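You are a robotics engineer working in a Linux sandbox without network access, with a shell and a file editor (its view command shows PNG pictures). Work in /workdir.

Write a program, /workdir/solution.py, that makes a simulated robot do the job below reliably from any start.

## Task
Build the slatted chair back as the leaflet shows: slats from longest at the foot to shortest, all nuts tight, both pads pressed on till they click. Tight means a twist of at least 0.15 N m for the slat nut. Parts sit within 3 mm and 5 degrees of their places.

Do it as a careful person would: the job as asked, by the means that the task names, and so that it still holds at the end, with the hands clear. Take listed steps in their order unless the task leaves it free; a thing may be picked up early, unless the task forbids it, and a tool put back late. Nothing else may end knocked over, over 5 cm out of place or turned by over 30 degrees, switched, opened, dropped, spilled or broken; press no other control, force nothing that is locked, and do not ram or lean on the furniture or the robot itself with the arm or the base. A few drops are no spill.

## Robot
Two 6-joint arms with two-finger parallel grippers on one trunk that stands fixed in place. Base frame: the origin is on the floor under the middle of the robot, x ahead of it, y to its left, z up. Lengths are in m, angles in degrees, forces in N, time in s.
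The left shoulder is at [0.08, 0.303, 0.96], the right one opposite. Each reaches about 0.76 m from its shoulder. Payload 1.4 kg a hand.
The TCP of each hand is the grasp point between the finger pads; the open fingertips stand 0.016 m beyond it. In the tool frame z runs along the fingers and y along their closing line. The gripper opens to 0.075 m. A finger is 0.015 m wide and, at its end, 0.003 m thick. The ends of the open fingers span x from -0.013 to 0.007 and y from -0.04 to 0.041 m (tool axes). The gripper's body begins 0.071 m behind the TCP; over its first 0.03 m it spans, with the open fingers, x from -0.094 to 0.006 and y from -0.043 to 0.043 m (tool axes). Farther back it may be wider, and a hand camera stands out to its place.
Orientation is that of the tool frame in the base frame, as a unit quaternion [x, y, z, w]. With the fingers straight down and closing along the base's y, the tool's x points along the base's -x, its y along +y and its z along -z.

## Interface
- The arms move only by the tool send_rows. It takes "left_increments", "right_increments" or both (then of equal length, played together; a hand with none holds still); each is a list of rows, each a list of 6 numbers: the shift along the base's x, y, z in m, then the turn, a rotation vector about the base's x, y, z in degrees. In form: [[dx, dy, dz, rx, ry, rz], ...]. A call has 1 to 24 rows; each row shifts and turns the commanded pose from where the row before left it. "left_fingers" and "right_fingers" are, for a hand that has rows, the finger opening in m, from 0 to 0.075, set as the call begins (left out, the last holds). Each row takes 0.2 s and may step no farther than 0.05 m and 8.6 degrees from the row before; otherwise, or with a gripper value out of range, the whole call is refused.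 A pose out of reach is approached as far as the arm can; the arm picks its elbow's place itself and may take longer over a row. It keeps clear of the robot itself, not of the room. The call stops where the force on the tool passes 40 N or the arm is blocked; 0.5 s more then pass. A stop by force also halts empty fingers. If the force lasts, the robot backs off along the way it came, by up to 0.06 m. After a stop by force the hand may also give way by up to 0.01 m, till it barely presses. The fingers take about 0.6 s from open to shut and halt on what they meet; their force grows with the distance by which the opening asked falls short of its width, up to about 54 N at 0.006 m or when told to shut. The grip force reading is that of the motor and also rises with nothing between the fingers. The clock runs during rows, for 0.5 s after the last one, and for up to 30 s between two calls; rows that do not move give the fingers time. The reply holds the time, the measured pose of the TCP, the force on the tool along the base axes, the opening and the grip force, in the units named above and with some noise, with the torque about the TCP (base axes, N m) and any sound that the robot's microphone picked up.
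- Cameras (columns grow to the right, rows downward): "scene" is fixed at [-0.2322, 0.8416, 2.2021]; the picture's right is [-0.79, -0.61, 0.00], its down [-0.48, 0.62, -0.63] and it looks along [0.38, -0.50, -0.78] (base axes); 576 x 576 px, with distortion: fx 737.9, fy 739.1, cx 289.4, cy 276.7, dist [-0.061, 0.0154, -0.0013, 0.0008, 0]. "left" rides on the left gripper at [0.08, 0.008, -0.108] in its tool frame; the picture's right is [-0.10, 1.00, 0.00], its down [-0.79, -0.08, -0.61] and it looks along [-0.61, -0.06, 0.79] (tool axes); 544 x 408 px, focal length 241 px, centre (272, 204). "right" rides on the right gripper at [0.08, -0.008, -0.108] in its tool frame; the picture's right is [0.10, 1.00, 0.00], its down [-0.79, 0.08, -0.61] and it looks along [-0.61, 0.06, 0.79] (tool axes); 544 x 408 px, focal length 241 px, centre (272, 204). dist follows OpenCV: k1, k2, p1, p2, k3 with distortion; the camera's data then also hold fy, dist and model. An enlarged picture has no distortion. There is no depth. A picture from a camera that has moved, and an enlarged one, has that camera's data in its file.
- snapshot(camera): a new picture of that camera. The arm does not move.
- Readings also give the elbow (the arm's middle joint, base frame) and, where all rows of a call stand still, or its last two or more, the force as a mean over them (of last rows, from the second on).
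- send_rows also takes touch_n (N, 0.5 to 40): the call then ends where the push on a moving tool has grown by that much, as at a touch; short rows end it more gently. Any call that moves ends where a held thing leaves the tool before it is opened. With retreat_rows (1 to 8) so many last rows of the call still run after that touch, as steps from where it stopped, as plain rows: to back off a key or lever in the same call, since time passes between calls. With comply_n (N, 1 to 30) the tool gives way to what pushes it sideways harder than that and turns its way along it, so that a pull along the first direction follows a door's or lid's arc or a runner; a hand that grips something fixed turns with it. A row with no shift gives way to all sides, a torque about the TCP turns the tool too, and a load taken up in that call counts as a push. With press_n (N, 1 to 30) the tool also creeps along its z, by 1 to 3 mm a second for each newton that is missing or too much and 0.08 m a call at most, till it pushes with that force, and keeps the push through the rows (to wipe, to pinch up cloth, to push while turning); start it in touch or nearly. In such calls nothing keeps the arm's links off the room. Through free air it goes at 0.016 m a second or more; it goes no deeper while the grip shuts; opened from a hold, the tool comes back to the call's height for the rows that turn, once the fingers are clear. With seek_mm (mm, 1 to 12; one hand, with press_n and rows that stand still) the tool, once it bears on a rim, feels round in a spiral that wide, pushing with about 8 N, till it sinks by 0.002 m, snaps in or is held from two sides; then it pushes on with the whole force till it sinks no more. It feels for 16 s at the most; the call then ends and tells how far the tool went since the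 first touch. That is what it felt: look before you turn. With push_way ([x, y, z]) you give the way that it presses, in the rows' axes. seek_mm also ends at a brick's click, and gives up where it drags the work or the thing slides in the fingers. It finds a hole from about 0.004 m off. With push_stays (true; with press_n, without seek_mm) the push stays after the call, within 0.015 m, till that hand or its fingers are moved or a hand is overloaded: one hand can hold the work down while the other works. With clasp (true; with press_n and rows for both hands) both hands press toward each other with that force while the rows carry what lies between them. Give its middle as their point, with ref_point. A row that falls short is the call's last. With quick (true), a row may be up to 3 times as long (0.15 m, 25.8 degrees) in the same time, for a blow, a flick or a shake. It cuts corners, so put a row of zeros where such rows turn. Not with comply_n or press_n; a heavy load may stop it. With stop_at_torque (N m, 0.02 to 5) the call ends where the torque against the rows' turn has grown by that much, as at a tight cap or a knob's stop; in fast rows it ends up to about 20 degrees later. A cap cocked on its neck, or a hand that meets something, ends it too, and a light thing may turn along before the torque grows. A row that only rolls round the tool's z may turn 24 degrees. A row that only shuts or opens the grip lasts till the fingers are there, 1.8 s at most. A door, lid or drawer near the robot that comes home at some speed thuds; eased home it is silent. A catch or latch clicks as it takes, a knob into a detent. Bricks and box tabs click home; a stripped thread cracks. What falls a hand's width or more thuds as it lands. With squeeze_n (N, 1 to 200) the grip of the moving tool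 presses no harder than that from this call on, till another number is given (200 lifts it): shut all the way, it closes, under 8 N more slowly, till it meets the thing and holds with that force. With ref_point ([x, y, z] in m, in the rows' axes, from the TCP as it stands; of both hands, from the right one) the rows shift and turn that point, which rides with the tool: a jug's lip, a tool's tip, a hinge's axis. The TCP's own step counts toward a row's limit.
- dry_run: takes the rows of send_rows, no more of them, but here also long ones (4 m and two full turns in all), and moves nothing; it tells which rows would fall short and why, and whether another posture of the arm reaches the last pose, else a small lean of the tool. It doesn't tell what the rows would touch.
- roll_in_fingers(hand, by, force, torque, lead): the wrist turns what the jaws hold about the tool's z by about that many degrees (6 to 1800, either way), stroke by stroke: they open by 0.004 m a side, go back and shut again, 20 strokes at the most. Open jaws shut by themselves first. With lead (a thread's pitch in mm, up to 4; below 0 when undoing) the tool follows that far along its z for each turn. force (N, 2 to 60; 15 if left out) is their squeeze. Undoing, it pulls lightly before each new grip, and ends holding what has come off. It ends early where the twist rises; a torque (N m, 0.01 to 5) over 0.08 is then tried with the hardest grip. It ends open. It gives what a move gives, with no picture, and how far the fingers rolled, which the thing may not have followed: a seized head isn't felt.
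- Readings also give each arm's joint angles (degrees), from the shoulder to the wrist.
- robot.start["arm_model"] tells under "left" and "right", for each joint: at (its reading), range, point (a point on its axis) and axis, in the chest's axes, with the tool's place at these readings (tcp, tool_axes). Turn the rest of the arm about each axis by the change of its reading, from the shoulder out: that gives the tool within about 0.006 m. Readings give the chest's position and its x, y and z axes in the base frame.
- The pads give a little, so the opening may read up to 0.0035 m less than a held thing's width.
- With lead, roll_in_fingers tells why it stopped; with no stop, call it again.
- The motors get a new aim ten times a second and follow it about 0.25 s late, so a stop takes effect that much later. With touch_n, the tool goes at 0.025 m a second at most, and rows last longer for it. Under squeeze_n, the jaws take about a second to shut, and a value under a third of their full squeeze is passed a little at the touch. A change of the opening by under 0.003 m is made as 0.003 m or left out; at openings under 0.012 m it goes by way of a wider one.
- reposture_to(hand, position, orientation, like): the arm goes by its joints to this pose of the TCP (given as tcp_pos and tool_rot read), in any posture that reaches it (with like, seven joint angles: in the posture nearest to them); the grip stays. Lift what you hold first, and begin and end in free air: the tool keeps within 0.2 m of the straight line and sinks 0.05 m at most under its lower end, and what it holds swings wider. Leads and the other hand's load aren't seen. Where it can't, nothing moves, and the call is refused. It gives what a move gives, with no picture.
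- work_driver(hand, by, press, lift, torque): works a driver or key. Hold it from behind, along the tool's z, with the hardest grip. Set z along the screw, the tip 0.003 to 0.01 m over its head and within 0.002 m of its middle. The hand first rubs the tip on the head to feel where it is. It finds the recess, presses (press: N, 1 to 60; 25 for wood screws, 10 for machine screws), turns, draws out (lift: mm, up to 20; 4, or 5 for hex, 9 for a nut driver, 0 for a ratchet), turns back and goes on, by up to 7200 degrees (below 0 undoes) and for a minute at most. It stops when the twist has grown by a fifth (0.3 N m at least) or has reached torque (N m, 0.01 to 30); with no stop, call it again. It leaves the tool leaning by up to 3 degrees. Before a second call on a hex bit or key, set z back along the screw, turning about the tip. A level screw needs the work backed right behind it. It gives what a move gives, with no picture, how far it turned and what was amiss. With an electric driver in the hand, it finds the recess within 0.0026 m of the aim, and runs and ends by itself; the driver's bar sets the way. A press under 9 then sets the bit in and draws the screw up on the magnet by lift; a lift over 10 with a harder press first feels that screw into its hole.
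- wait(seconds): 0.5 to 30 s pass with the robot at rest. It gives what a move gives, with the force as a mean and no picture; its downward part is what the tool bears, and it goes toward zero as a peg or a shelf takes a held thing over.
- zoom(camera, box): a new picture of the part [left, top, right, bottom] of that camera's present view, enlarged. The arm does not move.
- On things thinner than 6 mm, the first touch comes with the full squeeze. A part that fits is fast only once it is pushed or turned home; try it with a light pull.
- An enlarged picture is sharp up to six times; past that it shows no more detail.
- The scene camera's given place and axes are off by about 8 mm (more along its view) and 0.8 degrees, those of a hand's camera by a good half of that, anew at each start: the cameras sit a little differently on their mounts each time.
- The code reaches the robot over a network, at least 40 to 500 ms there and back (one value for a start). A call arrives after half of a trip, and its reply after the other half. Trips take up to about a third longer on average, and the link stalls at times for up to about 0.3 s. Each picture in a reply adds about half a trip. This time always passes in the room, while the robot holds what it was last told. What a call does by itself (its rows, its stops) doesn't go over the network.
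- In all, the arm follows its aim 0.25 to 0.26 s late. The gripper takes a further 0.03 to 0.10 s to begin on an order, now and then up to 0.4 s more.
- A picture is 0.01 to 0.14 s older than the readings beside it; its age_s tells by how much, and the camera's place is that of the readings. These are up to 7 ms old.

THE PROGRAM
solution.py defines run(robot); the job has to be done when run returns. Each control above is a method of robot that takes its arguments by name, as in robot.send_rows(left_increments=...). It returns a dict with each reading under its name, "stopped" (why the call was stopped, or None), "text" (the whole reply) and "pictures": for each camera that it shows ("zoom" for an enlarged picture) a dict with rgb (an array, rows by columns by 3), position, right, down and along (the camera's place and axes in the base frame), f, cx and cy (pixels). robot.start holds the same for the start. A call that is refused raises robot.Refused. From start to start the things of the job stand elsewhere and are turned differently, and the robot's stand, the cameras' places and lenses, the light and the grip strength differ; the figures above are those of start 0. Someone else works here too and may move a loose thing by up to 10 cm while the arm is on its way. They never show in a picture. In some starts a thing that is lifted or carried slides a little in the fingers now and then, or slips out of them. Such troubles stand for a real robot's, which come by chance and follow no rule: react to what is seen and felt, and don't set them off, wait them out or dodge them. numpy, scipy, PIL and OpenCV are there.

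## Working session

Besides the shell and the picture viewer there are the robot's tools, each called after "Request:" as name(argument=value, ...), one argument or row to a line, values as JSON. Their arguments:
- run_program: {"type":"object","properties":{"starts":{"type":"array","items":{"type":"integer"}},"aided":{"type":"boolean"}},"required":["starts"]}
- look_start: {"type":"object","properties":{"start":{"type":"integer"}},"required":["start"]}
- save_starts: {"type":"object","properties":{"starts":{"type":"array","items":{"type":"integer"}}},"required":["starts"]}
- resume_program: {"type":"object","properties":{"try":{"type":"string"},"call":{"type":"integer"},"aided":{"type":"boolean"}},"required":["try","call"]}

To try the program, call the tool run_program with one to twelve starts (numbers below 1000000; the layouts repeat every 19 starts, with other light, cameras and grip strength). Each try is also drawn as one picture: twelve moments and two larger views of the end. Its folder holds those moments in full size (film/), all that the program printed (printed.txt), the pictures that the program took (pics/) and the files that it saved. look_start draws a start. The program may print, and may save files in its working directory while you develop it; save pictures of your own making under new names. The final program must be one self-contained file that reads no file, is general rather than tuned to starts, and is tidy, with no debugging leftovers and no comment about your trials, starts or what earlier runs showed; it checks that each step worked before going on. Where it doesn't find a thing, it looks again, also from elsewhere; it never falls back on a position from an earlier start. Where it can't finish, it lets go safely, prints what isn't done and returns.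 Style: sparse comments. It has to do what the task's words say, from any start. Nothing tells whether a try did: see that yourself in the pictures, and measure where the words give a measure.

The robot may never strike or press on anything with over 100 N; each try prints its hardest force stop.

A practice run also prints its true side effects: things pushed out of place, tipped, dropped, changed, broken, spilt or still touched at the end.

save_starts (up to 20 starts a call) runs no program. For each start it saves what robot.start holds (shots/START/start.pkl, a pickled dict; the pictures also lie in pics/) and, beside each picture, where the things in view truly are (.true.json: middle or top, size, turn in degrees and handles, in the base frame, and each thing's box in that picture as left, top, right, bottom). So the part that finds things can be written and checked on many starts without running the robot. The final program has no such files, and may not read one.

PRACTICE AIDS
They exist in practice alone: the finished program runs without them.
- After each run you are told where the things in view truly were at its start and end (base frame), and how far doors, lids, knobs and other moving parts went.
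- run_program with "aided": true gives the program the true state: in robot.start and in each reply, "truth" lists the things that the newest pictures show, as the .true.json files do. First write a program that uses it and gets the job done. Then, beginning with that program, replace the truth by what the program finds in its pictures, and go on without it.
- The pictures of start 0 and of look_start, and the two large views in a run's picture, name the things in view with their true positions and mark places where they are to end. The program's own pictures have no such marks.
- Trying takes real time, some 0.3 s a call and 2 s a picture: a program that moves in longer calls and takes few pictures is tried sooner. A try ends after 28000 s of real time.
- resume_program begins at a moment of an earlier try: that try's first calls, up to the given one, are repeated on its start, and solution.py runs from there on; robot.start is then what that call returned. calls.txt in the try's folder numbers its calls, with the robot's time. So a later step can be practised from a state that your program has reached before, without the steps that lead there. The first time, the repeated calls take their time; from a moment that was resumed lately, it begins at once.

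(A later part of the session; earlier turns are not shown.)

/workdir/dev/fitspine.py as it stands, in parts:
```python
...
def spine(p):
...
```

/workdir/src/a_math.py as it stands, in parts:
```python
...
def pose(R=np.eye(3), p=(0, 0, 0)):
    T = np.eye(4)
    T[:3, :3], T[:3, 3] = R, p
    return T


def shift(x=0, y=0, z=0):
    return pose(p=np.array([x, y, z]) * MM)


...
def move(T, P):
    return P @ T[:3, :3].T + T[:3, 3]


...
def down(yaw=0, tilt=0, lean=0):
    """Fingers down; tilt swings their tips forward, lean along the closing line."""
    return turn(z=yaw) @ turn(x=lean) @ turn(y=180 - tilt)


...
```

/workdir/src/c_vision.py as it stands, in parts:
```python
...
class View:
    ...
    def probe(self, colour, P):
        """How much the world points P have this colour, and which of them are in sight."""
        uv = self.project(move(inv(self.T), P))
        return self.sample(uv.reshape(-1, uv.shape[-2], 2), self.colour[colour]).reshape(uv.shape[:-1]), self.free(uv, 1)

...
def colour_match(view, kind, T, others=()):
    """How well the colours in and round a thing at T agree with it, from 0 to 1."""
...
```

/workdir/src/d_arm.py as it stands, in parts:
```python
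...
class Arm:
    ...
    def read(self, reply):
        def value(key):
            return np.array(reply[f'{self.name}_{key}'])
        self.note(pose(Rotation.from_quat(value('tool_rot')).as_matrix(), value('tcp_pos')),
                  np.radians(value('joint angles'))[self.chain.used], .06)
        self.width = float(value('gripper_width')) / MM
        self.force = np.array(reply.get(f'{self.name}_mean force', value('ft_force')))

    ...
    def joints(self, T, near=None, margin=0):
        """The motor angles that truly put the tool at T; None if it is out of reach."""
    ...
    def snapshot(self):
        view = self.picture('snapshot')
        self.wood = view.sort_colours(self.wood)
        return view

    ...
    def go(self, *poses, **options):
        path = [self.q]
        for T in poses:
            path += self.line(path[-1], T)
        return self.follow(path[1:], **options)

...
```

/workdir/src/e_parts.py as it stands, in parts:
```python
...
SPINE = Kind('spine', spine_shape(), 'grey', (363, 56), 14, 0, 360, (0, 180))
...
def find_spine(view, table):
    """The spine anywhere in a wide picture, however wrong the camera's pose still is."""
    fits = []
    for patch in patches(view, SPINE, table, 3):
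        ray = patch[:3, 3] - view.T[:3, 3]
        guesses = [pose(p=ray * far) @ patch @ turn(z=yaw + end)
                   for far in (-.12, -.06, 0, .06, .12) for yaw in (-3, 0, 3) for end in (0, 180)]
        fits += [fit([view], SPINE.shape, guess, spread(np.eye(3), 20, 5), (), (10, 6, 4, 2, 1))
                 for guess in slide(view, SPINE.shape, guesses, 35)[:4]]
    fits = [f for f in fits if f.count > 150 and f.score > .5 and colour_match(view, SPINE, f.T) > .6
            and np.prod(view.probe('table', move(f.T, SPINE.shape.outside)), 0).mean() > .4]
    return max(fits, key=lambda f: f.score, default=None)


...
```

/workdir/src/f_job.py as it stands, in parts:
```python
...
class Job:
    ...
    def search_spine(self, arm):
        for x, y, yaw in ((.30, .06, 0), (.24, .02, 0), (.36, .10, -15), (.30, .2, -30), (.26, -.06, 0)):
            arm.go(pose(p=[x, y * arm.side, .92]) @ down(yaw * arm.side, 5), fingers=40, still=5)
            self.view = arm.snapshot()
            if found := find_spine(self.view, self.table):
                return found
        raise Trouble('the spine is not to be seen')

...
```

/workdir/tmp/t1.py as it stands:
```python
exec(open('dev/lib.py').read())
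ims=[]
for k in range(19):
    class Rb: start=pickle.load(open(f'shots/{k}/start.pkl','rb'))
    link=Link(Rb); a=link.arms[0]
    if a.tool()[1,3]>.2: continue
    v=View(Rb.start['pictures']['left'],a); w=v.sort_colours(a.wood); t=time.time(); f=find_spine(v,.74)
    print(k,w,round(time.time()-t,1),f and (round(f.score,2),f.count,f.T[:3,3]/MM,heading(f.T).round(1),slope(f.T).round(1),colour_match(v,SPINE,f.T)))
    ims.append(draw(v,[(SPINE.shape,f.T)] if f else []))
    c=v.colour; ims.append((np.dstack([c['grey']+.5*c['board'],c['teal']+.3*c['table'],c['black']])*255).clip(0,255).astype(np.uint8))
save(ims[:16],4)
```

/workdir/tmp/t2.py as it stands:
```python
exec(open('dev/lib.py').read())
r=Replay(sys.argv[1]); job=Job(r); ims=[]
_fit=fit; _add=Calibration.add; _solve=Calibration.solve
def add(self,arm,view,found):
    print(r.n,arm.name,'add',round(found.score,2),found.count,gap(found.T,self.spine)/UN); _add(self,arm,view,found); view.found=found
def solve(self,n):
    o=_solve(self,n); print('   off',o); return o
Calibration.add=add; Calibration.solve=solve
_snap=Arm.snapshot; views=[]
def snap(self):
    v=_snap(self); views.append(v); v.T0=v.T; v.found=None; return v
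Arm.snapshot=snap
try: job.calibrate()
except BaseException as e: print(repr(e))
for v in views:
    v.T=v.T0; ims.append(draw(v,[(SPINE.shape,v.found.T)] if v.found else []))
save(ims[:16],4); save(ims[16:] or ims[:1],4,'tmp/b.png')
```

View /workdir/tmp/a.png

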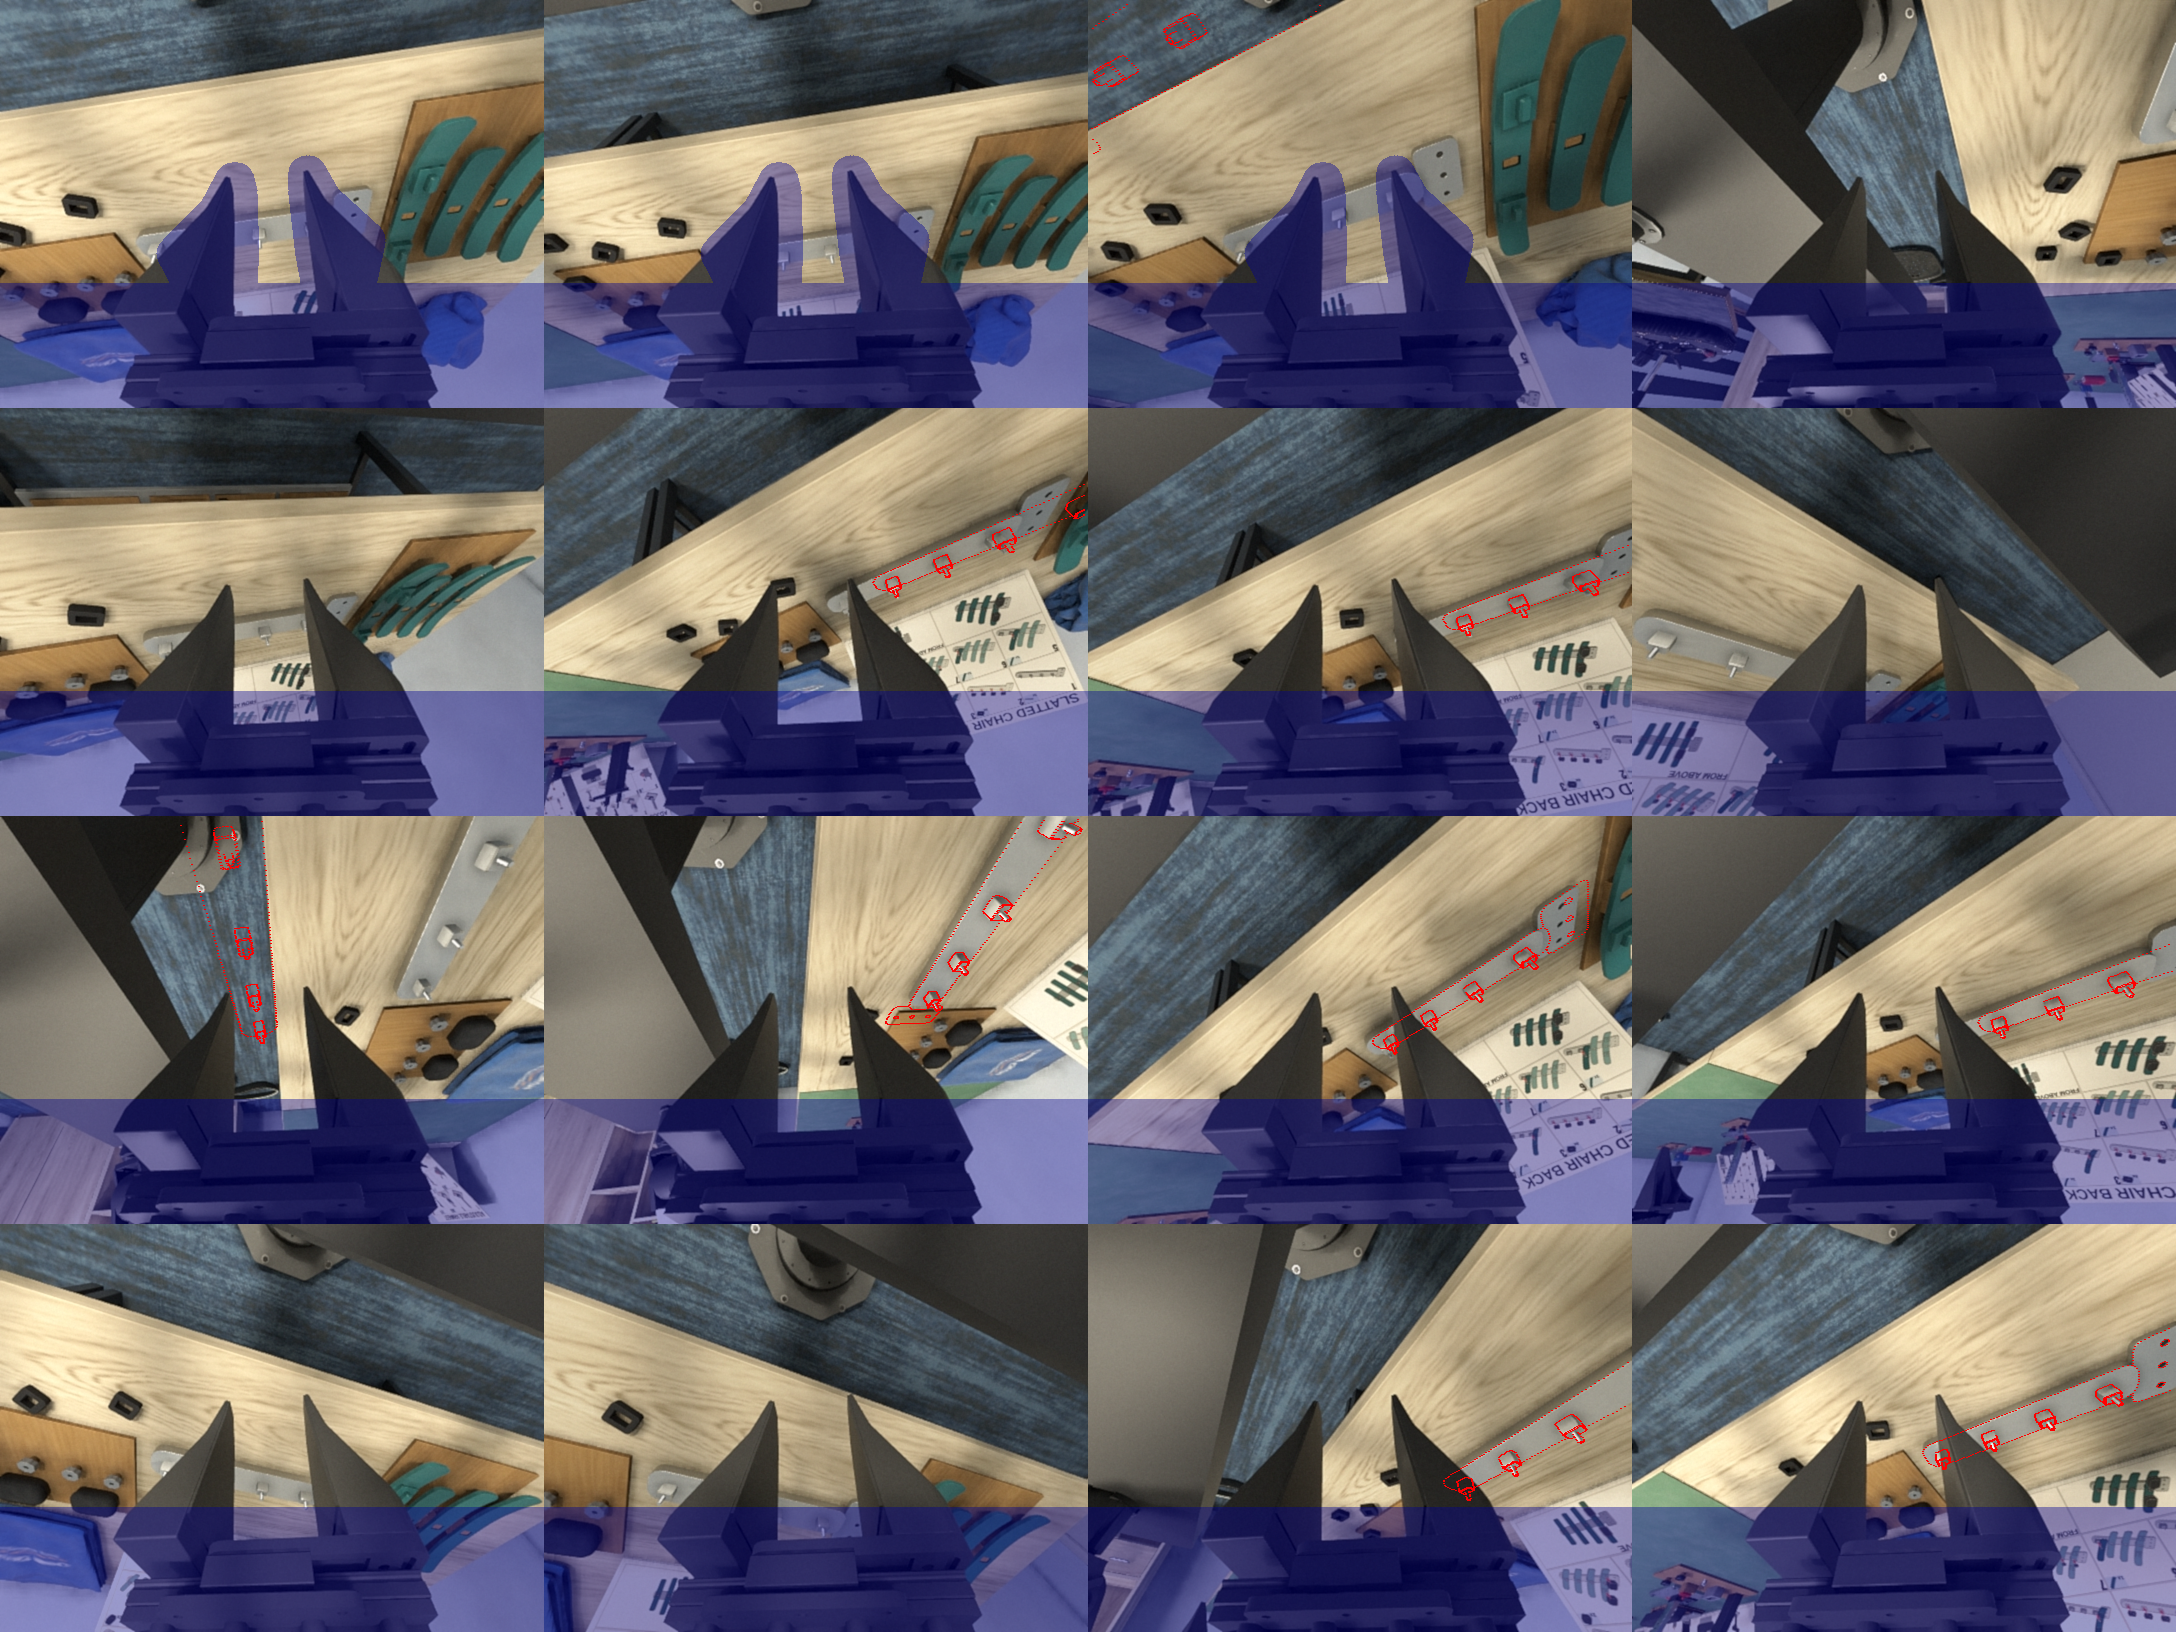

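```bash
cd /workdir && python3 - <<'E'
p='src/e_parts.py'; s=open(p).read()
s=s.replace("""    fits = [f for f in fits if f.count > 150 and f.score > .5 and colour_match(view, SPINE, f.T) > .6
            and np.prod(view.probe('table', move(f.T, SPINE.shape.outside)), 0).mean() > .4]
    return max(fits, key=lambda f: f.score, default=None)
""","""
    def share(colour, points, f):
        return np.prod(view.probe(colour, move(f.T, points)), 0).mean()
    fits = [f for f in fits if f.score > .55 and share('grey', SPINE.shape.inside, f) > .7
            and share('table', SPINE.shape.outside, f) > .65]
    return max(fits, key=lambda f: f.score, default=None)
""")
s=s.replace('"""The spine anywhere in a wide picture, however','"""The spine, wholly in sight anywhere in a wide picture, however')
open(p,'w').write(s)
p='src/f_job.py'; s=open(p).read()
s=s.replace("""        for x, y, yaw in ((.30, .06, 0), (.24, .02, 0), (.36, .10, -15), (.30, .2, -30), (.26, -.06, 0)):
            arm.go(pose(p=[x, y * arm.side, .92]) @ down(yaw * arm.side, 5), fingers=40, still=5)
            self.view = arm.snapshot()
            if found := find_spine(self.view, self.table):
                return found
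""","""        spots = [(.38, .02), (.45, .05), (.31, .05), (.38, -.06), (.38, .12), (.48, 0)]
        if self.spine is not None:
            spots.insert(0, self.spine[:2, 3] - [.03, 0])
        for spot in spots:
            for T in [pose(p=[*spot, .92]) @ shift(-back) @ down(0, 15 + back / 10) for back in (0, 30, 60, 100)]:
                if arm.joints(T, margin=4) is not None:
                    arm.go(T, fingers=40, still=5)
                    self.view = arm.snapshot()
                    if found := find_spine(self.view, self.table):
                        return found
                    break
""")
open(p,'w').write(s)
E
python3 tmp/t1.py; python3 tmp/t2.py 10_12 | head -70
```

```text
1 [-0.16 -0.05  5.  ] 2.7 (0.67, 748, array([320.89,   4.39, 743.72]), np.float64(-95.6), np.float64(2.1), np.float32(1.0))
4 [-0.31 -0.12  5.01] 2.5 (0.73, 519, array([358.74,  27.08, 747.35]), np.float64(-87.1), np.float64(1.7), np.float32(1.0))
5 [-0.14 -0.03  5.03] 2.6 None
7 [-0.2  -0.05  4.88] 2.8 (0.69, 759, array([366.15, 104.32, 740.21]), np.float64(-93.9), np.float64(2.6), np.float32(1.0))
8 [-0.24 -0.06  5.18] 2.9 None
9 [-0.11 -0.01  5.15] 2.7 (0.73, 749, array([358.01,  98.72, 746.21]), np.float64(-87.8), np.float64(1.2), np.float32(1.0))
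10 [-0.18 -0.06  4.96] 2.5 None
12 [-0.18 -0.06  4.9 ] 2.4 None
13 [-0.27 -0.12  4.9 ] 2.8 None
14 [-0.19 -0.07  5.16] 2.9 (0.73, 525, array([417.89, 110.91, 744.61]), np.float64(-82.0), np.float64(1.5), np.float32(1.0))
16 [-0.24 -0.09  5.25] 2.9 None
17 [-0.29 -0.1   4.87] 2.5 None
18 [-0.11 -0.02  5.15] 2.7 None
4 left add 0.77 565 [ 0.    0.    0.   -2.08 -0.82  0.  ]
   off [0.03]
6 left add 0.77 290 [ 6.42  0.73  1.64 -0.21 -0.02  0.35]
   off [0.31 0.35]
8 left add 0.76 517 [-3.22 -3.19  2.55 -0.87 -0.22 -0.18]
   off [0.89 0.42 0.75]
10 left add 0.78 638 [ 0.23 -3.32  2.   -0.06 -0.37 -0.23]
   off [1.5  0.91 1.04 1.22]
12 left add 0.72 556 [ 1.41  0.28  0.09  0.31  0.07 -0.04]
   off [1.77 1.19 1.25 1.28 0.96]
15 left add 0.73 650 [ 0.92 -0.41 -0.44 -0.27 -0.59  0.12]
   off [1.72 1.19 1.54 1.43 1.45 2.34]
18 left add 0.71 648 [-0.18 -0.11 -0.16  0.37  0.27  0.05]
   off [1.89 1.11 1.83 1.41 1.09 2.63 2.15]
20 left add 0.76 728 [-0.11 -0.04 -0.04  0.02 -0.38 -0.01]
   off [2.05 1.26 1.83 1.28 1.2  2.49 2.22 1.29]
22 left add 0.77 414 [-0.31 -0.71  0.05  0.2   0.17  0.17]
   off [2.12 1.13 1.84 1.41 1.22 2.6  2.21 1.36 1.46]
24 left add 0.73 653 [-1.83  0.57 -0.29 -0.16  0.18 -0.13]
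   off [2.09 1.15 1.82 1.29 1.19 2.81 2.39 1.6  1.69 2.11]
26 left add 0.74 436 [ 0.7  -0.15  1.44 -0.11 -0.13 -0.19]
   off [2.43 1.09 1.58 1.23 0.88 3.05 2.56 1.71 1.72 1.96 2.06]
End('call 34: logged snapshot, asked send_rows')
```

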